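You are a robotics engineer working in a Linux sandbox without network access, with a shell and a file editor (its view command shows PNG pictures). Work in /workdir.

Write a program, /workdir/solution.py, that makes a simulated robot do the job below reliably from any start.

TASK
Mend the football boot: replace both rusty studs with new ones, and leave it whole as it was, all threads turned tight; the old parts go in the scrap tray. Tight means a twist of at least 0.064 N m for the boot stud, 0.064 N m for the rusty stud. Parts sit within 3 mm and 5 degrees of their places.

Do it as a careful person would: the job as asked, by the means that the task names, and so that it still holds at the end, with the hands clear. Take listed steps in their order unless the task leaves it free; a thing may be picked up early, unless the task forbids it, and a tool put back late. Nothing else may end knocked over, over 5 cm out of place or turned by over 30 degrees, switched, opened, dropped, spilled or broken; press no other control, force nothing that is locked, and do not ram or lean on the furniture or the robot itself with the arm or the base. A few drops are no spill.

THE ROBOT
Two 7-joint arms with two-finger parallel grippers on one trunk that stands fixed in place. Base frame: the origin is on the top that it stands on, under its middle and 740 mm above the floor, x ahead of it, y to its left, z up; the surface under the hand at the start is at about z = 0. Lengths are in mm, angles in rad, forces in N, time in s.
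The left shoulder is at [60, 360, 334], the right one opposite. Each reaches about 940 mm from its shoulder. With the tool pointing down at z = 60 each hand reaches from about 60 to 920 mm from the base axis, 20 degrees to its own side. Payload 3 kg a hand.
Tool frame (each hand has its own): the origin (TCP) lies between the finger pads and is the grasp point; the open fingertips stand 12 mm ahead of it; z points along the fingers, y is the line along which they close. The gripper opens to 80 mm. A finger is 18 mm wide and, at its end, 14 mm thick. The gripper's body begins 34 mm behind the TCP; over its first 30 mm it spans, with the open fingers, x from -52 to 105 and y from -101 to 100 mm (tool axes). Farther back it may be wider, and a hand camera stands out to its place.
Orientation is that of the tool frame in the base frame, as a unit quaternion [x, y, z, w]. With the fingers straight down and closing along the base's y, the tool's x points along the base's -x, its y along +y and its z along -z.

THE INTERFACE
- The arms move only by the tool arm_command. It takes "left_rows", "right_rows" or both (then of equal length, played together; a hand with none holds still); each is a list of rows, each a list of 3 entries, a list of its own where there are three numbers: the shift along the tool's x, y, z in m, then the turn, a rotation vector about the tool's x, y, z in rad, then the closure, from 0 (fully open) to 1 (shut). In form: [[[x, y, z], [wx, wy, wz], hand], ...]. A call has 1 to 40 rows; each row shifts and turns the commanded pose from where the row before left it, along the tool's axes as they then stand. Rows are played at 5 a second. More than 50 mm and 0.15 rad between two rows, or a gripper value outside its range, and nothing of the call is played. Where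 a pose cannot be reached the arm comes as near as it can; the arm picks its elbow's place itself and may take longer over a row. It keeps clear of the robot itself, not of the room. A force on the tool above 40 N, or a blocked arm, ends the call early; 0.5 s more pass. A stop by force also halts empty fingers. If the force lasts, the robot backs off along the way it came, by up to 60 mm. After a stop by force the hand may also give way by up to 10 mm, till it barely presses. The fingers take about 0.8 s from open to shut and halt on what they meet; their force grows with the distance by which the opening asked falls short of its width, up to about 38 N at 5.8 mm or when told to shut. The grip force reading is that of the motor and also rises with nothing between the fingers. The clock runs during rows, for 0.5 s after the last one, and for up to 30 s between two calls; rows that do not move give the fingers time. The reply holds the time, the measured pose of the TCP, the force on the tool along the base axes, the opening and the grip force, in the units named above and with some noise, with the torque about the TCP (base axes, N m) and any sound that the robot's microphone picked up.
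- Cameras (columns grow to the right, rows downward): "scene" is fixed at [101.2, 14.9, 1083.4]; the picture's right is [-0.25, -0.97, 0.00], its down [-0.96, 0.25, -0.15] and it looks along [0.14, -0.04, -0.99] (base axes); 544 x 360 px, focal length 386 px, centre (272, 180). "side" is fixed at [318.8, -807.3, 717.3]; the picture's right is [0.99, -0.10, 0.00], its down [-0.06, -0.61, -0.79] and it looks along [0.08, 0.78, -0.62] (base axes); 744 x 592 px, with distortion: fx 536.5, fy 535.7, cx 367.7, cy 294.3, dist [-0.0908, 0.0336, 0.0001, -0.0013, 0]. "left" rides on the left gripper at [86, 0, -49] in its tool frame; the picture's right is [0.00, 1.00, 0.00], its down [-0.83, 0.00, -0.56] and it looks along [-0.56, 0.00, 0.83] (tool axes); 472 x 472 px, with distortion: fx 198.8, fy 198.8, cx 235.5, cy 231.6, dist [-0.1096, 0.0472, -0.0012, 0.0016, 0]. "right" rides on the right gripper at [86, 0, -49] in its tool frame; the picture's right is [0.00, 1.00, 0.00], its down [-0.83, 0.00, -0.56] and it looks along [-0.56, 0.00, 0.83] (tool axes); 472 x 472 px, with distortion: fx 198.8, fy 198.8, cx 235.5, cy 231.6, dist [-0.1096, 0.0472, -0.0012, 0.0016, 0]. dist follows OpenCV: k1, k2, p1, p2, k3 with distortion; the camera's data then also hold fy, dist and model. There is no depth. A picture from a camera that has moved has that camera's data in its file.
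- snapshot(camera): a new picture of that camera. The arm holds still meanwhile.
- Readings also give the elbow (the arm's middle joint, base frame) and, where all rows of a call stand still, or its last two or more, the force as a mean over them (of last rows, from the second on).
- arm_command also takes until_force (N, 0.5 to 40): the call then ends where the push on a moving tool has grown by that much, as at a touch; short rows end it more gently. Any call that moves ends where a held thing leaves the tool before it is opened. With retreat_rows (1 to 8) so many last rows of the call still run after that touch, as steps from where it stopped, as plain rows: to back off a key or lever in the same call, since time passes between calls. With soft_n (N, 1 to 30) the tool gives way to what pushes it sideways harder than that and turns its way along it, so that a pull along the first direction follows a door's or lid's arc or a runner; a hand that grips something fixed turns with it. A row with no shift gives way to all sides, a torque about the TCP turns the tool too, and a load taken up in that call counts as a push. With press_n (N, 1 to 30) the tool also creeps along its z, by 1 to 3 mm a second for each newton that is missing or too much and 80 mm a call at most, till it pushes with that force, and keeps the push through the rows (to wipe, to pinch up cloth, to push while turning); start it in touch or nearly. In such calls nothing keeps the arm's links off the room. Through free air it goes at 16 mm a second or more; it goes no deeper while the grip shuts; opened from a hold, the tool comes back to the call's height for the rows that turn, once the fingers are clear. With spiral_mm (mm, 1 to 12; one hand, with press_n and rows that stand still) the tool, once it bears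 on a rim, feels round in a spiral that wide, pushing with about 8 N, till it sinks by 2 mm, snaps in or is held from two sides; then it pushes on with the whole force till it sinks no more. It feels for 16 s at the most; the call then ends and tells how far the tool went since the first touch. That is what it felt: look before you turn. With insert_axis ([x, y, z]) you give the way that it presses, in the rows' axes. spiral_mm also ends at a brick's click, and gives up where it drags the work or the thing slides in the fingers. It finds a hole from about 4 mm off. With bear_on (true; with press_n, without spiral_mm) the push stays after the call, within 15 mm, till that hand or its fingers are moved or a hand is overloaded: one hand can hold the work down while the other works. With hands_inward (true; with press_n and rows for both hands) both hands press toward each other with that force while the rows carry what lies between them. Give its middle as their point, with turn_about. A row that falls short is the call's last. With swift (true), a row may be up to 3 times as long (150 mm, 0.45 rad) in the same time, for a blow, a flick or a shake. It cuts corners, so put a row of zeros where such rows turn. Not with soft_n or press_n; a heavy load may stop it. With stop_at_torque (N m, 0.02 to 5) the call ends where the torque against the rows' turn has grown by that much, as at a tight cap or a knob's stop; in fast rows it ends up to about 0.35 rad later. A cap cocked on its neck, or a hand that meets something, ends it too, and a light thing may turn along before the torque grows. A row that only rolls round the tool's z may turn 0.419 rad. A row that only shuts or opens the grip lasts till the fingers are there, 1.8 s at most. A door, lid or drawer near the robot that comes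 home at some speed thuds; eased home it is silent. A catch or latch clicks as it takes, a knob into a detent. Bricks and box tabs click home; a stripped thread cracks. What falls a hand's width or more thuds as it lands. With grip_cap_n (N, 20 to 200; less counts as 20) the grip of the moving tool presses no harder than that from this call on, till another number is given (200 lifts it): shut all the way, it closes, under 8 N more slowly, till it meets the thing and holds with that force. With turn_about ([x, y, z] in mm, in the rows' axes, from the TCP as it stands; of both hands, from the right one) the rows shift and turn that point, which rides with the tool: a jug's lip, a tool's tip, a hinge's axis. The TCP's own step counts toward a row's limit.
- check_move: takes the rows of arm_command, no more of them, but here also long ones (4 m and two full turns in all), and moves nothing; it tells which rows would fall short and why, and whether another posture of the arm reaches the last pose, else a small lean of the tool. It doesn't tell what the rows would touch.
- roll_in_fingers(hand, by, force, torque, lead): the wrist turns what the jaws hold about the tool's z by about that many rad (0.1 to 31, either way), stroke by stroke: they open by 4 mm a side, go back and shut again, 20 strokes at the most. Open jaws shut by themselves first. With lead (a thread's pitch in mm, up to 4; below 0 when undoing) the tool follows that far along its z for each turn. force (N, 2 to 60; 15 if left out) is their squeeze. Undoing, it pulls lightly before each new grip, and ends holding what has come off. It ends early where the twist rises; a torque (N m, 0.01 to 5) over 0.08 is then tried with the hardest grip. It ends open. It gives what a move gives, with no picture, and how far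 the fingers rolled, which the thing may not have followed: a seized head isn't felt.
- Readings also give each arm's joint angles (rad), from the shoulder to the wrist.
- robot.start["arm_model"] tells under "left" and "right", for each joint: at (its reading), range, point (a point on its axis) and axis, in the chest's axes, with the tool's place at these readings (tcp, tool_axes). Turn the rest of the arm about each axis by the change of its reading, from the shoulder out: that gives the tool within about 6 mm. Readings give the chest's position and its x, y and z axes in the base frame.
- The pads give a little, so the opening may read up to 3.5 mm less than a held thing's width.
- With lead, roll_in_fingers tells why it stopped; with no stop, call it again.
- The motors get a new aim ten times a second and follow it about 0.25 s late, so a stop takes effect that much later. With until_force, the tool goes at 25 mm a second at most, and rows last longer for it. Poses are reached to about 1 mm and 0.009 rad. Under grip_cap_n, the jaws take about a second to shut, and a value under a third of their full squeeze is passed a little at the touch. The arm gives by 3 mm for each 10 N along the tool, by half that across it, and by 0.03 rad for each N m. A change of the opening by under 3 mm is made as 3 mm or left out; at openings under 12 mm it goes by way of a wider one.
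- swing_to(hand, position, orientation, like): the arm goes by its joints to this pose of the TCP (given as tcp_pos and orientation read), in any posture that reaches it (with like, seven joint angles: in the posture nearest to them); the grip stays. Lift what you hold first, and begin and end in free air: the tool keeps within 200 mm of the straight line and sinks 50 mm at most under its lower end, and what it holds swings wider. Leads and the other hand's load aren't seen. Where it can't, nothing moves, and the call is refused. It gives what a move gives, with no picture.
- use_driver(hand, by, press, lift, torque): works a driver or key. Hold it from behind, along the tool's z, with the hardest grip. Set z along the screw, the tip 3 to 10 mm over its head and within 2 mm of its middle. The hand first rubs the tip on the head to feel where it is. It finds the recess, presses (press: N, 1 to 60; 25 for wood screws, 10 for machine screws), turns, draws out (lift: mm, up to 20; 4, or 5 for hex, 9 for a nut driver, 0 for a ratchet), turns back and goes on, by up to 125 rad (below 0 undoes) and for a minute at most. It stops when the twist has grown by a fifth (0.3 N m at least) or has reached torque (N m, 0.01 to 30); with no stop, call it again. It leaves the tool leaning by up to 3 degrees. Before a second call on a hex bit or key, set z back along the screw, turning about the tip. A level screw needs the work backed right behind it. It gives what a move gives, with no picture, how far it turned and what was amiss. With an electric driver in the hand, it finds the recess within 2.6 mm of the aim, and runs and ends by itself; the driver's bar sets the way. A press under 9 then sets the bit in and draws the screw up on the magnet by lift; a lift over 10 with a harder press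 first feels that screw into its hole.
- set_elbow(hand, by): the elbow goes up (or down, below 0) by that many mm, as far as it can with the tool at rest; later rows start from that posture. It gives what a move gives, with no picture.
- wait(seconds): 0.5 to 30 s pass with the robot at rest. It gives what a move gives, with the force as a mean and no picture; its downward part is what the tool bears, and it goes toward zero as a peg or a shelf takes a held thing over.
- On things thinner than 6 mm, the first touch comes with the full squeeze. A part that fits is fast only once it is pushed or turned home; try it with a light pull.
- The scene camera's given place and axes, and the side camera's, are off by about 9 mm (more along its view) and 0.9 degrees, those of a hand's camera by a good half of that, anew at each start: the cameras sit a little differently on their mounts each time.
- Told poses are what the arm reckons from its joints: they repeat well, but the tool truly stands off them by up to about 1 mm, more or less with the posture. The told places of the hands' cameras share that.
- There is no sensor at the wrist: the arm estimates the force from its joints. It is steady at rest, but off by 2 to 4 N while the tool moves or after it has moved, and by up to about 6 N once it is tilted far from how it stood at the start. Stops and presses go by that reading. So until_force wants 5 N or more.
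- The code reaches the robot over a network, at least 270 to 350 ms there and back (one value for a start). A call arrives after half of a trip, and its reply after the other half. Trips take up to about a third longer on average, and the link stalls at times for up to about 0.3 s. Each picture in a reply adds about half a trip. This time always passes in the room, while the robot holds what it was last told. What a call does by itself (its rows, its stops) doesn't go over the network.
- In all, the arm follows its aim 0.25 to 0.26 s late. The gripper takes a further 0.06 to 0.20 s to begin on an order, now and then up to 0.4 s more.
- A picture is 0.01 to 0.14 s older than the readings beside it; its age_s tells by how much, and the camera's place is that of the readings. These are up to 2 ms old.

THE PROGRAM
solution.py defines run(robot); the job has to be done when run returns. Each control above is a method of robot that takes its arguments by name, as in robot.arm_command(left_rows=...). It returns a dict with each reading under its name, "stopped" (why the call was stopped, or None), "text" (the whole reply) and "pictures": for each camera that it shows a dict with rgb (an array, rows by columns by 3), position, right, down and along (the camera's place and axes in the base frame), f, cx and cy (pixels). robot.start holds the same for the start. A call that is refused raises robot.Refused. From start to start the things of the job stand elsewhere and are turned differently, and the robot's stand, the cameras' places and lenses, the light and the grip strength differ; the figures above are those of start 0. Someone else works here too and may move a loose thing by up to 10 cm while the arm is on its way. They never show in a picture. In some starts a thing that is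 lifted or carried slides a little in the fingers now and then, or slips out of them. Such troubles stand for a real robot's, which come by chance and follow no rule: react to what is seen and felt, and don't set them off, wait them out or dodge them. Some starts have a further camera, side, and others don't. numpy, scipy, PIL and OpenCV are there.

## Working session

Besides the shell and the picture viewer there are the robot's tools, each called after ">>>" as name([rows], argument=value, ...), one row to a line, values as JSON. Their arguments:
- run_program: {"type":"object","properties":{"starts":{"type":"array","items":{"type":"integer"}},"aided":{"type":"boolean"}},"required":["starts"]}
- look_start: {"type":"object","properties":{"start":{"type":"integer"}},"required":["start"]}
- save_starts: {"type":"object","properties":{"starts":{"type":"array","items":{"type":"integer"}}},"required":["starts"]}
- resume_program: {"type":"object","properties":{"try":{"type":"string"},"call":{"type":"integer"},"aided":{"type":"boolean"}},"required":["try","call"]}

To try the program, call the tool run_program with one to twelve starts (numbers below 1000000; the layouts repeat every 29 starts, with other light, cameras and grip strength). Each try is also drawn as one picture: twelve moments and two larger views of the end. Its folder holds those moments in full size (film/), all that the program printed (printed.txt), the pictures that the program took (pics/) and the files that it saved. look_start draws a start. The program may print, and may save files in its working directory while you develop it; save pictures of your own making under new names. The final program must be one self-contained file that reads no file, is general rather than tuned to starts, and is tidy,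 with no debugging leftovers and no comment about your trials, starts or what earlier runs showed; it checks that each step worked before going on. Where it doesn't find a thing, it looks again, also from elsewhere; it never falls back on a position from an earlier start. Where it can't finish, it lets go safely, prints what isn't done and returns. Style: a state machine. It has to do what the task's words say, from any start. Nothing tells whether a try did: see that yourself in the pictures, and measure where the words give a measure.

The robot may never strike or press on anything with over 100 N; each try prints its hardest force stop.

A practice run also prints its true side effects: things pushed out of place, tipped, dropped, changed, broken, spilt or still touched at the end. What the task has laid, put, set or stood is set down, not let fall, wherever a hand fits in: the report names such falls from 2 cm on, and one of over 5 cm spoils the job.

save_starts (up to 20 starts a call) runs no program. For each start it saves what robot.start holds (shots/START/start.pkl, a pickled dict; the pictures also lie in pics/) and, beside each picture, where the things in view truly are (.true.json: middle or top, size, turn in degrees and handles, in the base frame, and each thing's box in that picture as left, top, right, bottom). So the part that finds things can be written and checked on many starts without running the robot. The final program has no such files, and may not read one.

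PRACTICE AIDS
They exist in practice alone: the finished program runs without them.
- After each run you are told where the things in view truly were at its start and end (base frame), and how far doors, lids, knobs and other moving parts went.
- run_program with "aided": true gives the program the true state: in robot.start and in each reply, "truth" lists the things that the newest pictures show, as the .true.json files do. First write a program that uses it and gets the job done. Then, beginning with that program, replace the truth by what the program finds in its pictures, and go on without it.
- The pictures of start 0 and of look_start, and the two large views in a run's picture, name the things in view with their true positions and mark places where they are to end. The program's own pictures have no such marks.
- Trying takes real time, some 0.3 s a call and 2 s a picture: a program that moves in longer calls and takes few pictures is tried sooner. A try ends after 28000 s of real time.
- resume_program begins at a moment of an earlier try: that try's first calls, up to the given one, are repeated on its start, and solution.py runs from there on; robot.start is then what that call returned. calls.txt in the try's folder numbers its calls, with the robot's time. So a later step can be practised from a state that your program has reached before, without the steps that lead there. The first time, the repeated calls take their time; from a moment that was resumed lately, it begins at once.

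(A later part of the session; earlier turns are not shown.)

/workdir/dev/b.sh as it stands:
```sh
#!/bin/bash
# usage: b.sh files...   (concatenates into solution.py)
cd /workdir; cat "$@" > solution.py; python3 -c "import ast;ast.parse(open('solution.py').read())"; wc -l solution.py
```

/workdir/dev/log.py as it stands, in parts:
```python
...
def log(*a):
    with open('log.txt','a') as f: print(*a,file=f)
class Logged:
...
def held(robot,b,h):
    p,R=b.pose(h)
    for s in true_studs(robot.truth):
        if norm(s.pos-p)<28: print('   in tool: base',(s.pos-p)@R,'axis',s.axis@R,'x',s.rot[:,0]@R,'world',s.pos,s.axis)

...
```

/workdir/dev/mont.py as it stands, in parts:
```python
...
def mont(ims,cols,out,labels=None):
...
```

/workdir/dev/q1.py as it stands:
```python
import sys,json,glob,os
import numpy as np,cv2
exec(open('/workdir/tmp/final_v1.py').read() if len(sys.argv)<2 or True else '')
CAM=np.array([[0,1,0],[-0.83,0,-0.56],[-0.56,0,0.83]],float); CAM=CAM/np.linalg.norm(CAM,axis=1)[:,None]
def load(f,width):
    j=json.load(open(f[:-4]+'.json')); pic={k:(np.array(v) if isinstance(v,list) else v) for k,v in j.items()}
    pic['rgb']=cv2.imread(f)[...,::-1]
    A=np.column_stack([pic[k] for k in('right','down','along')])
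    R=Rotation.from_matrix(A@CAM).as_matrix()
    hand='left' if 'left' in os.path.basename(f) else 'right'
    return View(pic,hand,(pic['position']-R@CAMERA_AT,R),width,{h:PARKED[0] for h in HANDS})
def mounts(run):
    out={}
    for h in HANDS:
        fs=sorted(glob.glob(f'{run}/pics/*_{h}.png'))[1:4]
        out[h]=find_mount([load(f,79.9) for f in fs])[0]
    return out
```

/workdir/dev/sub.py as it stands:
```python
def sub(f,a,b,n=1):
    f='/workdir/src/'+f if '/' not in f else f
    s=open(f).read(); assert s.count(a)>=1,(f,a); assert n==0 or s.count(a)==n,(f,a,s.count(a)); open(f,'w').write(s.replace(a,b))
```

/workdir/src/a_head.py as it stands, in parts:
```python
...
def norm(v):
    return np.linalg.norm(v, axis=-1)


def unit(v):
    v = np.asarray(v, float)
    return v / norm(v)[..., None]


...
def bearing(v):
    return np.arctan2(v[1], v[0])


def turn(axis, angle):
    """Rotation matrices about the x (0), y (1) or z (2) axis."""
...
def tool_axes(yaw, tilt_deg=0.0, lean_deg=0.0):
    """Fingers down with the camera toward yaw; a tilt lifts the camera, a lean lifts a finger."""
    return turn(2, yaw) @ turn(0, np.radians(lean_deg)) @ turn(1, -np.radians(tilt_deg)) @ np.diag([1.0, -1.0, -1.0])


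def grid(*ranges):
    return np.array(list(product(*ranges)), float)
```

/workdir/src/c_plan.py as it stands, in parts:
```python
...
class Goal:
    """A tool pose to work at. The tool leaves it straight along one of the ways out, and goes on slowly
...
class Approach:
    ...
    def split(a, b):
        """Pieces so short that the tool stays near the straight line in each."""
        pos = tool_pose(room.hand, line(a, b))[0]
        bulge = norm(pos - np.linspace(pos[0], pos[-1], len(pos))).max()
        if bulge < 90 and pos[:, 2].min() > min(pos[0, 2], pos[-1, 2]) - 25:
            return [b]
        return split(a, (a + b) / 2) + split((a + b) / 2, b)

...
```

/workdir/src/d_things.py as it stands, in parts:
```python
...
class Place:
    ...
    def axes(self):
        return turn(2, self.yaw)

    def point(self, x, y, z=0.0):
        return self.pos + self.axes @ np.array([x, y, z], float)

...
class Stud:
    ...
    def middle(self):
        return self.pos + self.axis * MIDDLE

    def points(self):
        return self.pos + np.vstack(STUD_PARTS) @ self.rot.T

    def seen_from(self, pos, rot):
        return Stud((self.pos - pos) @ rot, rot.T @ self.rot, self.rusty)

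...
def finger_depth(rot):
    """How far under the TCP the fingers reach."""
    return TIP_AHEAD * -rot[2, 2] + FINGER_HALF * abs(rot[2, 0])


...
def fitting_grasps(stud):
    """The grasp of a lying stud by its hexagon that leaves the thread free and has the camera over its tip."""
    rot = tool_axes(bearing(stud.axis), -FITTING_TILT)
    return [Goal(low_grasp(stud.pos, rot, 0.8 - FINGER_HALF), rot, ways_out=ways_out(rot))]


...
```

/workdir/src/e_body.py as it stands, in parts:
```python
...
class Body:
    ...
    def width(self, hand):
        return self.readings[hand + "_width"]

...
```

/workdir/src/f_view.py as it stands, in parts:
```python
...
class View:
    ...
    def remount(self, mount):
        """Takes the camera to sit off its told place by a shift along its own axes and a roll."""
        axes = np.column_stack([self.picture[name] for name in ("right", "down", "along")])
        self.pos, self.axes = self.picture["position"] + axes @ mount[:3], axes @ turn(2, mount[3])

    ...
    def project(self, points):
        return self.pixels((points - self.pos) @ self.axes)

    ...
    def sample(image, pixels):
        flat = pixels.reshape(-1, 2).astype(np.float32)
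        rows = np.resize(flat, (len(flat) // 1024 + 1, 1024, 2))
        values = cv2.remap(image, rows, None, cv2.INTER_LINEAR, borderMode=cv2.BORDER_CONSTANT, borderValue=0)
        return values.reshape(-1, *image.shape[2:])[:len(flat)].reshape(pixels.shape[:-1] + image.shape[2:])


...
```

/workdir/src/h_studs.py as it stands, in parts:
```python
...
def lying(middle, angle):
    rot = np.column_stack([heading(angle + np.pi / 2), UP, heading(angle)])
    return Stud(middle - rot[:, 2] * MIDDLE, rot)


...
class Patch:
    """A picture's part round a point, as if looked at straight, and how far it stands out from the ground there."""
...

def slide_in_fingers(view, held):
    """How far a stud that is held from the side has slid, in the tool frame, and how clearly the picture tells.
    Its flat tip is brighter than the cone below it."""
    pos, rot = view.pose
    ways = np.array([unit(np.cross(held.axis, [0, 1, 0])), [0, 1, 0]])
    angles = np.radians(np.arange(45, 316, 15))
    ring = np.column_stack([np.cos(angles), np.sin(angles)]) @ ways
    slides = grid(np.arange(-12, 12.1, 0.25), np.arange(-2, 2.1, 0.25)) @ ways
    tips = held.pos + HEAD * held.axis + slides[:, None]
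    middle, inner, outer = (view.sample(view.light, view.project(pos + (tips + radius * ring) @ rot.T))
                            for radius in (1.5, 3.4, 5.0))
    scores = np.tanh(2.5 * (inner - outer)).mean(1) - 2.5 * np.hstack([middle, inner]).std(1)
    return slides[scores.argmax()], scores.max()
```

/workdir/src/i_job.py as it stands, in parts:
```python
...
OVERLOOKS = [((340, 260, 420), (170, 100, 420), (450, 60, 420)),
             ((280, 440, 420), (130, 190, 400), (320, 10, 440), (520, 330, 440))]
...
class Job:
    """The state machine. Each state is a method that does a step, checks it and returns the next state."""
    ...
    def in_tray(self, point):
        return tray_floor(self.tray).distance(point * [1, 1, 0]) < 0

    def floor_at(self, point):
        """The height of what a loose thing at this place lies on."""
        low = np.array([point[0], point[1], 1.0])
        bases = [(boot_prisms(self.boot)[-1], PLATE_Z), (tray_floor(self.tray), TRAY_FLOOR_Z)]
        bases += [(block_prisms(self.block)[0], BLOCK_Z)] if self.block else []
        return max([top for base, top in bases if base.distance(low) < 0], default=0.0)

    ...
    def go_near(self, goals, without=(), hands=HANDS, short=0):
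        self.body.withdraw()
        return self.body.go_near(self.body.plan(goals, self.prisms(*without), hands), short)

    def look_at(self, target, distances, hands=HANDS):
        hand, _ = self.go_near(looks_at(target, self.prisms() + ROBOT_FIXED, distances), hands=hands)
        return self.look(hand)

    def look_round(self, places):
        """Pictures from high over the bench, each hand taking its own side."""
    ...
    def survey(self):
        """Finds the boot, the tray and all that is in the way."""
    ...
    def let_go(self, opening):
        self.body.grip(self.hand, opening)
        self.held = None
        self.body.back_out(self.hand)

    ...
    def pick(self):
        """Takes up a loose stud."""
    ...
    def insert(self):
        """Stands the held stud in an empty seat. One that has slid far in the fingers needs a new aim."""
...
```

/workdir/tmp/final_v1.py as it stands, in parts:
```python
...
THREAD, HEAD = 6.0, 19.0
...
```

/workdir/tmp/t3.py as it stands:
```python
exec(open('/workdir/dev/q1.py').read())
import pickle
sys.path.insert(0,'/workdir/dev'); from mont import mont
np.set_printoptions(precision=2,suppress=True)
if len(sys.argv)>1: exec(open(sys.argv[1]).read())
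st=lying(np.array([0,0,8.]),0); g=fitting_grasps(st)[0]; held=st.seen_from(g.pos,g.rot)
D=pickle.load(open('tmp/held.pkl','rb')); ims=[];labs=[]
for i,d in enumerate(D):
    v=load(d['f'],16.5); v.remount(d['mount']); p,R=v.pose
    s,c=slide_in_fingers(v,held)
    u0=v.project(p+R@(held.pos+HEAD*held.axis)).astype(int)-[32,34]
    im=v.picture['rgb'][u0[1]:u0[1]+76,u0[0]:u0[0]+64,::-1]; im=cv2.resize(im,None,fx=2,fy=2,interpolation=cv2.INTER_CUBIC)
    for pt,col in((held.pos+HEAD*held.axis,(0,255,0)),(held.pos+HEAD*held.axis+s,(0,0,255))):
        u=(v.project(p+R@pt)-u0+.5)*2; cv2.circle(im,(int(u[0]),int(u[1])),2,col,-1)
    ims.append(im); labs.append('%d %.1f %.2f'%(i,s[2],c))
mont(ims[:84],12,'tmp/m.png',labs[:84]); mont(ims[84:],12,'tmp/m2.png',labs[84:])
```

```bash
cd /workdir && cat > tmp/t4.py <<'EOF'
exec(open('/workdir/dev/q1.py').read())
import pickle
def true_studs(truth):
    out=[]
    for t in truth:
        if 'stud' in t['name']:
            R=turn(2,np.radians(t['yaw']))@turn(0,np.radians(t['tilt']))
            out.append(Stud(np.array(t['centre'],float)-R[:,2]*6.5,R,t['name']=='rusty stud'))
    return out
D=pickle.load(open('tmp/held.pkl','rb'))
by={}
for d in D: by.setdefault(d['f'].split('/pics')[0],[]).append(d)
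n=0
for run,ds in by.items():
    for s in sorted(glob.glob(run+'/s*.pkl')):
        r=pickle.load(open(s,'rb'))
        for h,pic in r['pictures'].items():
            for d in ds:
                j=json.load(open(d['f'][:-4]+'.json'))
                if norm(np.array(j['position'])-pic['position'])<0.05 and 'w' not in d:
                    d['w']=r[h+'_width']
                    if r.get('truth'):
                        p,R=np.array(r[h+'_tcp_pos']),Rotation.from_quat(r[h+'_orientation']).as_matrix()
                        t=min(true_studs(r['truth']),key=lambda t:norm(t.pos-p)).seen_from(p,R)
                        d['true']=(t.pos,t.axis); n+=1
print(n); pickle.dump(D,open('tmp/held.pkl','wb'))
EOF
OMP_NUM_THREADS=1 python3 tmp/t4.py
cat > tmp/new_slide.py <<'EOF'
def slide_in_fingers(view, held, dbg=None):
    pos, rot = view.pose
    best=(-9,None)
    slides = grid(np.arange(-12, 12.1, 0.25), np.arange(-2, 2.1, 0.5)) @ np.array([unit(np.cross(held.axis, [0, 1, 0])), [0, 1, 0]])
    for tilt in TILTS:
        axis=turn(1,tilt)@held.axis
        ways = np.array([unit(np.cross(axis, [0, 1, 0])), [0, 1, 0]])
        base=held.pos+4*held.axis-4*axis+slides[:,None]
        def light(radius,height,a,b):
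            angles=np.radians(np.arange(a,b+1,15))
            ring = np.column_stack([np.cos(angles), np.sin(angles)]) @ ways
            return view.sample(view.light, view.project(pos + (base+height*axis + radius * ring) @ rot.T))
        tip=light(3.2,19,60,300); 
        T1=np.tanh(K*(tip-light(5.2,17.5,60,300))).mean(1)
        T2=np.tanh(K*(light(8.2,8.7,105,255)-light(6.9,11.5,105,255))).mean(1)
        T3=np.tanh(K*np.abs(np.hstack([light(3.3,19,-30,30)-light(5.6,19,-30,30), light(5.6,14.5,45,90)-light(7.6,14.5,45,90), light(5.6,14.5,270,315)-light(7.6,14.5,270,315)]))).mean(1)
        T4=np.hstack([light(1.5,19,0,345),tip]).std(1)
        T5=np.tanh(K*(tip.mean(1)[:,None]-light(6.6,13,90,270))).mean(1)
        scores=(W[0]*T1+W[1]*T2+W[2]*T3+W[4]*T5)/(W[0]+W[1]+W[2]+W[4])-W[3]*T4-0.1*abs(tilt)
        if dbg is not None: dbg.append((tilt,slides,scores))
        if scores.max()>best[0]: best=(scores.max(),slides[scores.argmax()],tilt)
    slide_in_fingers.tilt=best[2]
    return best[1],best[0]
TILTS=(0,); K=3; W=(1,1,1,2,1)
EOF
cat > tmp/t5.py <<'EOF'
exec(open('/workdir/dev/q1.py').read())
import pickle
np.set_printoptions(precision=2,suppress=True,linewidth=200)
old=slide_in_fingers
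exec(open('tmp/new_slide.py').read())
st=lying(np.array([0,0,8.]),0); g=fitting_grasps(st)[0]; held=st.seen_from(g.pos,g.rot)
way=unit(np.cross(held.axis,[0,1,0]))
D=pickle.load(open('tmp/held.pkl','rb')); V=[]
hand={80:7.5,115:4,134:1.5,135:7.5,136:7.5,137:7.5}
for i,d in enumerate(D):
    v=load(d['f'],16.5); v.remount(d['mount']); V.append(v)
    d['old']=old(v,held)[0]@way
    d['ref']=(d['true'][0]-held.pos)@way if 'true' in d else hand.get(i,d['old'])
def ev(show=False):
    E=[];Mg=[];C=[]
    for i,(d,v) in enumerate(zip(D,V)):
        dbg=[]; s,c=slide_in_fingers(v,held,dbg); s=s@way
        far=max(sc[np.abs(sl@way-d['ref'])>4].max() for _,sl,sc in dbg); near=max(sc[np.abs(sl@way-d['ref'])<=4].max() for _,sl,sc in dbg)
        E.append(s-d['ref']); Mg.append(near-far); C.append((near,far))
        if show and (abs(s-d['ref'])>1.8 or near-far<0.2): print(i,'ref %.1f old %.1f new %.1f tilt %.2f near %.2f far %.2f'%(d['ref'],d['old'],s,slide_in_fingers.tilt,near,far),d['true'][1] if 'true' in d else '')
    E,Mg,C=np.array(E),np.array(Mg),np.array(C); T=np.array(['true' in d for d in D])
    print(TILTS,K,W,'err mean %.2f sd %.2f'%(E[T].mean(),E[T].std()),'bad',(abs(E)>3).sum(),'margins',np.sort(Mg)[:8],'near',np.sort(C[:,0])[:4],'far',np.sort(C[:,1])[-4:])
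print('old err',np.mean([d['old']-d['ref'] for d in D if 'true' in d]),np.std([d['old']-d['ref'] for d in D if 'true' in d]))
ev(True)
for W in [(1,0,1,2,1),(1,1,0,2,1),(1,1,1,2,0),(0,1,1,2,1),(1,1,1,1,1),(1,1,1,0,1),(1,2,1,1,1),(1,1,2,1,1)]: ev()
W=(1,1,1,1,1)
for K in (2,5): ev()
K=3;TILTS=(-0.2,0,0.2); ev(True)
EOF
OMP_NUM_THREADS=1 python3 tmp/t5.py
```

```text
99
old err 0.45240719648146693 1.8742559480544907
6 ref 7.7 old 9.5 new 9.5 tilt 0.00 near 0.65 far 0.31 [ 0.99  0.03 -0.15]
29 ref -1.2 old 1.3 new 1.0 tilt 0.00 near 0.85 far 0.37 [ 0.99  0.   -0.15]
30 ref -5.8 old -3.3 new -3.8 tilt 0.00 near 0.49 far 0.26 [ 0.91  0.1  -0.4 ]
31 ref -5.5 old -3.3 new -3.5 tilt 0.00 near 0.50 far 0.27 [ 0.91  0.1  -0.4 ]
83 ref -2.5 old 2.3 new 1.3 tilt 0.00 near 0.52 far 0.51 [ 0.97  0.25 -0.08]
115 ref 4.0 old -7.8 new 1.5 tilt 0.00 near 0.38 far 0.21 
135 ref 7.5 old -11.0 new 9.0 tilt 0.00 near 0.51 far 0.36 
137 ref 7.5 old -11.5 new 9.8 tilt 0.00 near 0.52 far 0.27 
(0,) 3 (1, 1, 1, 2, 1) err mean 0.65 sd 0.74 bad 1 margins [0.   0.15 0.17 0.21 0.23 0.23 0.23 0.24] near [0.38 0.46 0.49 0.5 ] far [0.39 0.42 0.42 0.51]
(0,) 3 (1, 0, 1, 2, 1) err mean 0.58 sd 0.82 bad 1 margins [-0.07  0.04  0.05  0.05  0.06  0.16  0.19  0.2 ] near [0.39 0.53 0.55 0.55] far [0.52 0.53 0.57 0.6 ]
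(0,) 3 (1, 1, 0, 2, 1) err mean 0.70 sd 0.71 bad 1 margins [0.01 0.13 0.18 0.19 0.21 0.21 0.29 0.34] near [0.41 0.45 0.45 0.47] far [0.4  0.41 0.45 0.54]
(0,) 3 (1, 1, 1, 2, 0) err mean 0.65 sd 0.73 bad 2 margins [-0.05  0.03  0.08  0.15  0.17  0.18  0.23  0.24] near [0.33 0.36 0.39 0.4 ] far [0.36 0.39 0.41 0.41]
(0,) 3 (0, 1, 1, 2, 1) err mean 0.70 sd 0.70 bad 1 margins [0.03 0.11 0.14 0.14 0.16 0.19 0.2  0.2 ] near [0.39 0.41 0.44 0.44] far [0.5  0.51 0.52 0.56]
(0,) 3 (1, 1, 1, 1, 1) err mean 0.63 sd 0.71 bad 1 margins [0.05 0.08 0.14 0.18 0.2  0.2  0.21 0.21] near [0.42 0.53 0.54 0.54] far [0.54 0.54 0.57 0.57]
(0,) 3 (1, 1, 1, 0, 1) err mean 0.45 sd 0.72 bad 1 margins [0.   0.06 0.06 0.07 0.08 0.08 0.09 0.09] near [0.48 0.6  0.61 0.61] far [0.72 0.72 0.72 0.74]
(0,) 3 (1, 2, 1, 1, 1) err mean 0.66 sd 0.67 bad 1 margins [0.1  0.11 0.14 0.17 0.2  0.2  0.21 0.22] near [0.42 0.47 0.47 0.5 ] far [0.51 0.51 0.52 0.59]
(0,) 3 (1, 1, 2, 1, 1) err mean 0.60 sd 0.69 bad 1 margins [0.05 0.06 0.1  0.1  0.11 0.12 0.14 0.14] near [0.41 0.49 0.52 0.52] far [0.54 0.54 0.55 0.58]
(0,) 2 (1, 1, 1, 1, 1) err mean 0.64 sd 0.70 bad 1 margins [0.03 0.08 0.12 0.17 0.17 0.17 0.18 0.18] near [0.34 0.44 0.44 0.45] far [0.44 0.45 0.47 0.47]
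(0,) 5 (1, 1, 1, 1, 1) err mean 0.62 sd 0.71 bad 1 margins [0.06 0.09 0.14 0.18 0.19 0.19 0.21 0.22] near [0.53 0.59 0.61 0.64] far [0.61 0.62 0.64 0.67]
6 ref 7.7 old 9.5 new 9.5 tilt 0.00 near 0.68 far 0.54 [ 0.99  0.03 -0.15]
8 ref 7.2 old 5.0 new 8.2 tilt 0.20 near 0.64 far 0.51 [0.97 0.18 0.16]
13 ref -0.5 old 0.2 new 0.2 tilt 0.00 near 0.74 far 0.54 [ 0.98 -0.   -0.2 ]
16 ref -1.4 old -0.2 new -0.2 tilt 0.00 near 0.77 far 0.58 [ 0.98  0.01 -0.21]
27 ref 7.6 old 9.0 new 8.8 tilt 0.00 near 0.65 far 0.47 [ 0.97  0.1  -0.22]
29 ref -1.2 old 1.3 new 1.0 tilt 0.00 near 0.86 far 0.62 [ 0.99  0.   -0.15]
40 ref 0.3 old 1.8 new 2.0 tilt 0.00 near 0.79 far 0.62 [ 0.98 -0.   -0.21]
41 ref 1.2 old 2.0 new 2.0 tilt 0.00 near 0.78 far 0.62 [ 0.98  0.01 -0.21]
43 ref -0.3 old 0.5 new 0.5 tilt 0.00 near 0.87 far 0.68 [ 0.98 -0.   -0.21]
47 ref 0.4 old 2.0 new 2.0 tilt 0.00 near 0.88 far 0.71 [ 0.98  0.   -0.21]
48 ref 0.6 old 2.0 new 2.0 tilt 0.00 near 0.88 far 0.71 [ 0.98 -0.   -0.21]
53 ref 6.9 old 8.0 new 7.8 tilt 0.00 near 0.69 far 0.51 [ 0.98 -0.05 -0.21]
54 ref 7.7 old 8.0 new 5.3 tilt -0.20 near 0.66 far 0.40 [ 0.98 -0.05 -0.2 ]
56 ref 0.9 old 2.0 new -1.0 tilt -0.20 near 0.77 far 0.44 [ 0.98  0.01 -0.17]
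63 ref -0.8 old 0.0 new 0.0 tilt 0.00 near 0.83 far 0.66 [ 0.98  0.   -0.19]
64 ref -0.8 old 0.0 new 0.0 tilt 0.00 near 0.84 far 0.67 [ 0.98  0.   -0.19]
65 ref 5.4 old 6.8 new 6.5 tilt 0.00 near 0.73 far 0.54 [ 0.99 -0.03 -0.16]
68 ref -1.7 old -0.2 new -0.2 tilt 0.00 near 0.86 far 0.72 [ 0.98  0.   -0.18]
69 ref -1.7 old -0.2 new -0.2 tilt 0.00 near 0.86 far 0.72 [ 0.98  0.   -0.18]
70 ref -0.9 old 0.5 new 0.5 tilt 0.00 near 0.86 far 0.74 [ 0.98  0.   -0.2 ]
71 ref -0.9 old 0.5 new 0.5 tilt 0.00 near 0.84 far 0.73 [ 0.98  0.   -0.2 ]
80 ref 6.1 old -10.0 new 7.3 tilt 0.00 near 0.57 far 0.38 [ 0.99 -0.05 -0.14]
91 ref -0.8 old 0.8 new 0.8 tilt 0.00 near 0.87 far 0.68 [ 0.98  0.04 -0.18]
92 ref -0.5 old 0.5 new 0.2 tilt 0.00 near 0.88 far 0.68 [ 0.98  0.   -0.21]
96 ref 6.1 old 6.3 new 3.3 tilt -0.20 near 0.67 far 0.33 [ 0.99 -0.02 -0.17]
115 ref 4.0 old -7.8 new -0.8 tilt -0.20 near 0.42 far 0.43 
126 ref 8.2 old 8.2 new 5.5 tilt -0.20 near 0.75 far 0.30 
127 ref 8.2 old 8.2 new 5.5 tilt -0.20 near 0.77 far 0.46 
134 ref 1.5 old -4.0 new -1.3 tilt -0.20 near 0.71 far 0.46 
135 ref 7.5 old -11.0 new 6.0 tilt -0.20 near 0.59 far 0.40 
141 ref 2.5 old 2.5 new -0.8 tilt -0.20 near 0.76 far 0.65 
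143 ref 2.5 old 2.5 new -0.5 tilt -0.20 near 0.78 far 0.55 
149 ref 4.0 old 4.0 new 0.5 tilt -0.20 near 0.77 far 0.64 
(-0.2, 0, 0.2) 3 (1, 1, 1, 1, 1) err mean 0.44 sd 0.83 bad 4 margins [-0.01  0.11  0.11  0.12  0.13  0.13  0.13  0.14] near [0.42 0.57 0.58 0.59] far [0.72 0.72 0.73 0.74]
```

```bash
cd /workdir && python3 - <<'EOF'
p='src/h_studs.py'; s=open(p).read()
i=s.index('def slide_in_fingers')
s=s[:i]+'''def slide_in_fingers(view, held):
    """How far a stud that is held from the side has slid, in the tool frame, and how clearly the picture tells.
    Its cone is darker than its even, flat tip and than the rim of its hexagon."""
    pos, rot = view.pose
    ways = np.array([unit(np.cross(held.axis, [0, 1, 0])), [0, 1, 0]])
    slides = grid(np.arange(-12, 12.1, 0.25), np.arange(-2, 2.1, 0.5)) @ ways

    def light(radius, height, half_deg):
        """Along an arc round the stud, on the side toward the camera."""
        angles = np.radians(np.arange(-half_deg, half_deg + 1, 15))
        arc = held.pos + height * held.axis - radius * np.column_stack([np.cos(angles), np.sin(angles)]) @ ways
        return view.sample(view.light, view.project(pos + (slides[:, None] + arc) @ rot.T))

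    tip = light(3.2, HEAD, 120)
    contrasts = (tip - light(5.2, 17.5, 120), tip.mean(1, keepdims=True) - light(6.6, 13, 90),
                 light(8.2, 8.7, 75) - light(6.9, 11.5, 75))
    scores = np.mean([np.tanh(3 * contrast).mean(1) for contrast in contrasts], 0)
    scores -= 2 * np.hstack([light(1.5, HEAD, 180), tip]).std(1)
    return slides[scores.argmax()], scores.max()
'''
open(p,'w').write(s)
open('tmp/cur_slide.py','w').write(s[i:])
EOF
OMP_NUM_THREADS=1 python3 tmp/t3.py tmp/cur_slide.py
cat > tmp/t6.py <<'EOF'
exec(open('/workdir/dev/q1.py').read())
sys.path.insert(0,'/workdir/dev'); from mont import mont
run='runs/048_start118'; M=mounts(run); ims=[];labs=[]
P=np.array([252,154,143.])
for f in sorted(glob.glob(run+'/pics/*_*t.png')):
    if int(os.path.basename(f)[:3])<290: continue
    v=load(f,30); v.remount(M[v.hand]); u=v.project(P); d=norm(v.pos-P)
    if 30<u[0]<440 and 30<u[1]<350 and d<330 and v.pos[2]>200:
        pa=Patch(v,P); 
        cells=np.moveaxis(np.indices((250,250))[::-1],0,-1)-125
        im=v.sample(v.picture['rgb'][...,::-1].copy(),v.project(P+0.55*cells@pa.axes[:,:2].T))
        ims.append(im); labs.append(os.path.basename(f)[:5]+' d%.0f'%d)
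mont(ims[:24],6,'tmp/m3.png',labs)
EOF
OMP_NUM_THREADS=1 python3 tmp/t6.py
```

```text
(no output)
```

View /workdir/tmp/m2.png

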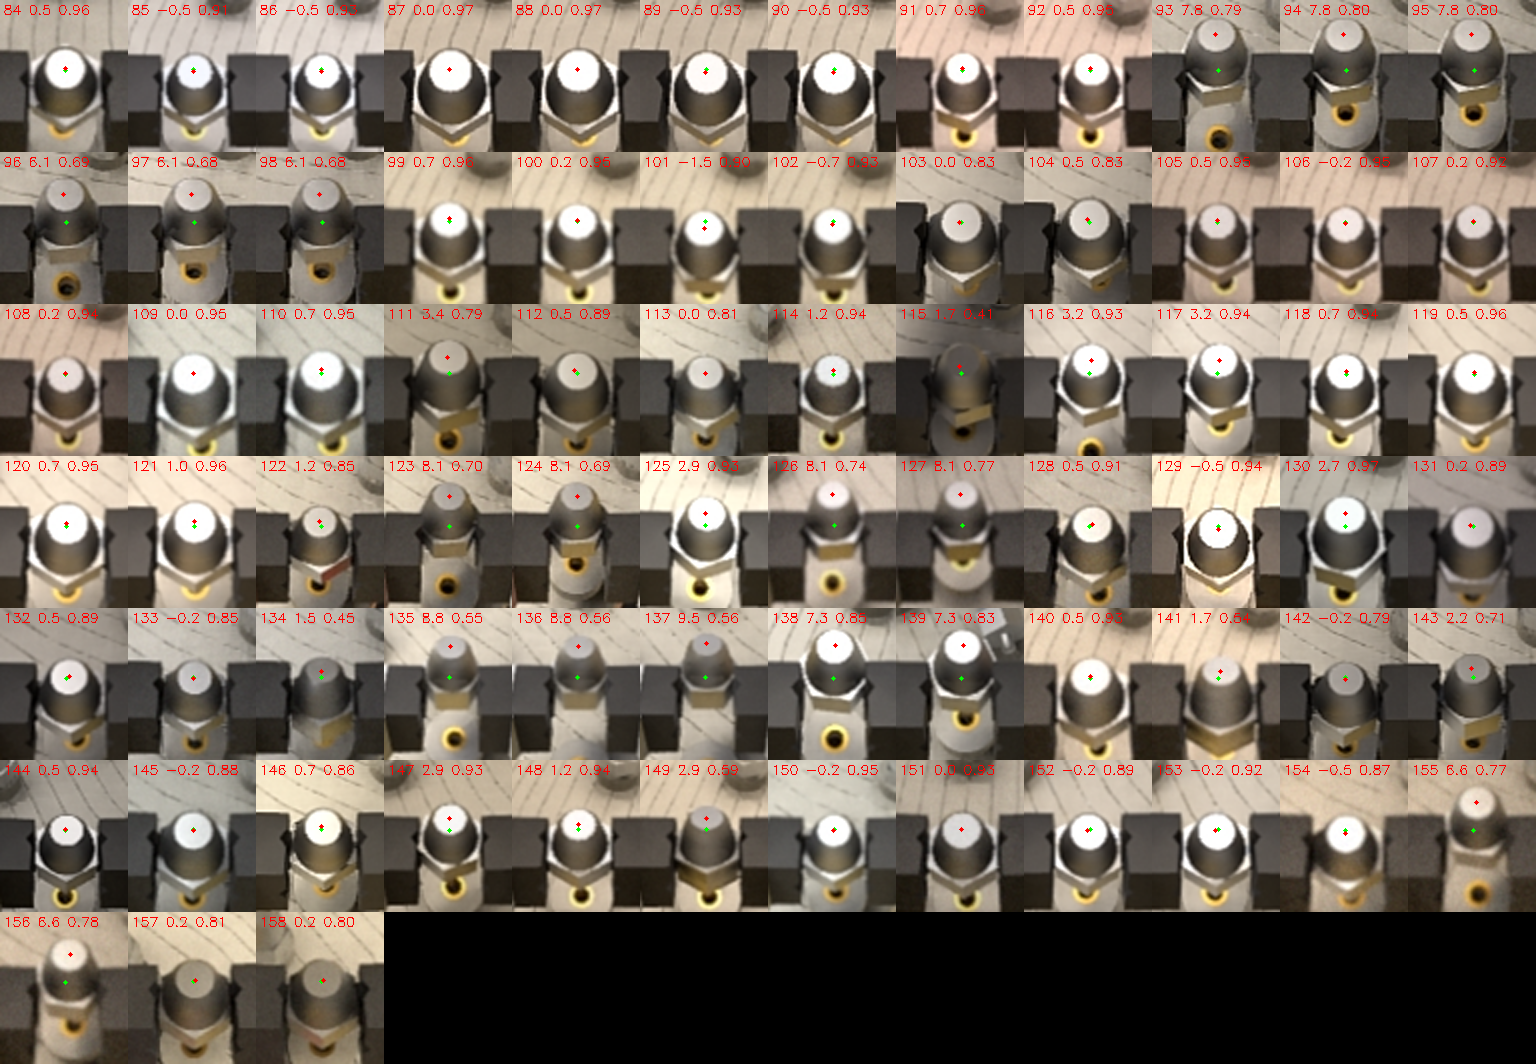

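View /workdir/tmp/m3.png

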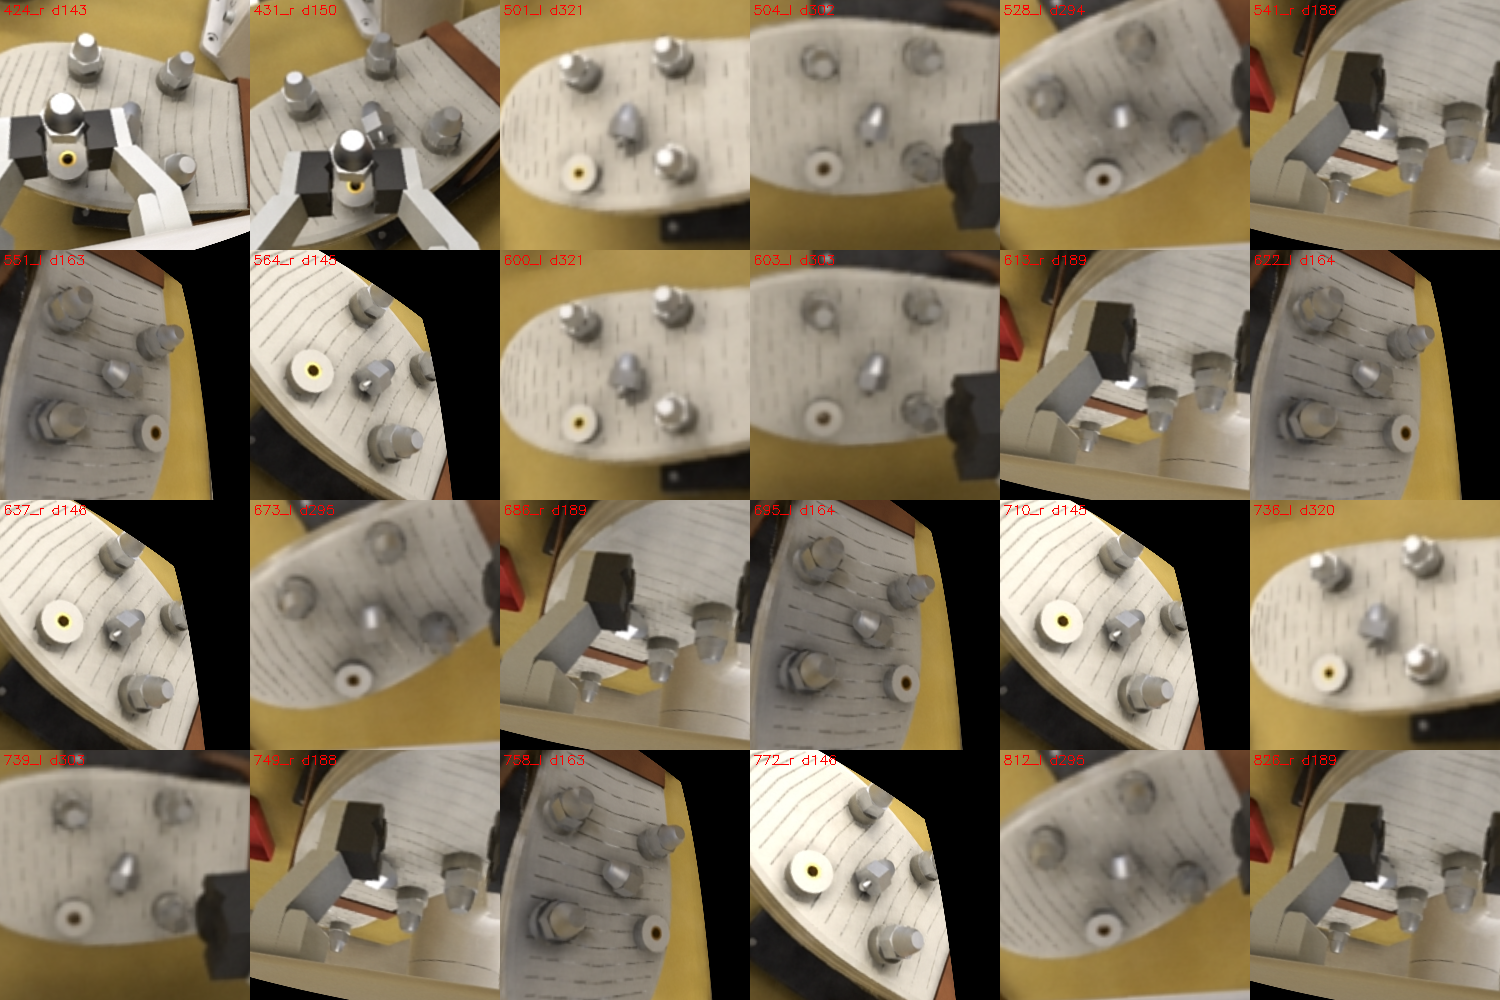

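```bash
cd /workdir && python3 - <<'EOF'
exec(open('/workdir/dev/sub.py').read())
sub('i_job.py', """        low = np.array([point[0], point[1], 1.0])
""", """        if point[2] > SOLE_Z:
            return SOLE_Z + 1
        low = np.array([point[0], point[1], 1.0])
""")
EOF
cat > dev/stage1.py <<'EOF'

# ======== staging: studs laid on the sole, pictures with truth
import traceback
def run(robot):
    robot=Logged(robot); job=Job(robot); body=job.body; state=job.survey
    rnd=np.random.default_rng(int(abs(robot.start['right_tcp_pos'][0])*10))
    samples=[]
    def looks(tag):
        vs=[]
        for x in (-75,0,90):
            try: vs.append(job.look_at(job.boot.point(x,0,SOLE_Z),(150,200,260)))
            except NoWay: log('noway look',x)
        T=[s for s in true_studs(robot.truth) if s.middle[2]>130 and all(norm((s.middle-t.pos)[:2])>5 for t in job.seats)]
        close=[]
        for s in T:
            try: close.append(job.look_at(s.middle,(140,180,230,290)))
            except NoWay: pass
        pack=lambda v:(v.picture,v.hand,v.pose,v.width,v.q,job.mounts[v.hand])
        samples.append(dict(views=[pack(v) for v in vs],close=[pack(v) for v in close],true=[(s.pos,s.rot,s.rusty) for s in T],boot=(job.boot.pos,job.boot.yaw),seats=[(s.pos,s.stud) for s in job.seats],all=robot.truth))
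        pickle.dump(samples,open('sole.pkl','wb'))
        print(tag,[(s.middle.round(),s.axis.round(1)) for s in T])
        return T
    def lay():
        hand=job.hand
        for _ in range(12):
            x,y=rnd.uniform(-115,120),rnd.uniform(-30,30)
            spot=job.boot.point(x,y,SOLE_Z+3)
            if min(norm((spot-s.pos)[:2]) for s in job.seats)<21: continue
            goals=[]
            for yaw,tilt in product(YAWS,(-12,0,15,30)):
                rot=tool_axes(yaw,tilt); lowest=max(-(job.held.points()@rot[2]).min(),finger_depth(rot))
                goals.append(Goal(spot+(lowest+rnd.uniform(0,5))*UP,rot,rnd.uniform(0,2),24.0))
            try: _,goal=job.go_near(goals,hands=[hand],short=0)
            except NoWay: continue
            job.let_go(24); return True
    try:
        state=job.survey(); state=state()      # choose -> unscrew
        state=state()                          # unscrew -> discard: a rusty stud is held
        for k in range(5):
            if k==2:
                # go on to the first new stud
                while state.__name__ not in('insert','set_down'): state=state()
            if not job.held or not lay(): print('cannot lay'); break
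            T=looks('laid %d'%k)
            if not T:
                job.look_round(OVERLOOKS[0]); T=[s for s in true_studs(robot.truth) if s.middle[2]<40 and s.rusty==(k<2) and not job.in_tray(s.middle)][:1]
                if not T: print('lost'); break
            t=T[0]; m=t.middle.copy(); m[2]=job.floor_at(m)+8
            stud=lying(m,bearing(t.axis)); stud.rusty=t.rusty
            job.loose.append(stud); job.doubted=True
            keep=job.wanted_studs; job.wanted_studs=lambda:[stud]
            try: state=job.pick()
            except Trouble as e: print('pick trouble',e); break
            job.wanted_studs=keep
            print('   pick ->',state.__name__,'w',body.width(job.hand))
            if state.__name__=='search': break
    except Exception: traceback.print_exc()
EOF
dev/b.sh src/[a-y]_*.py dev/log.py dev/stage1.py
```

```text
1845 solution.py
```

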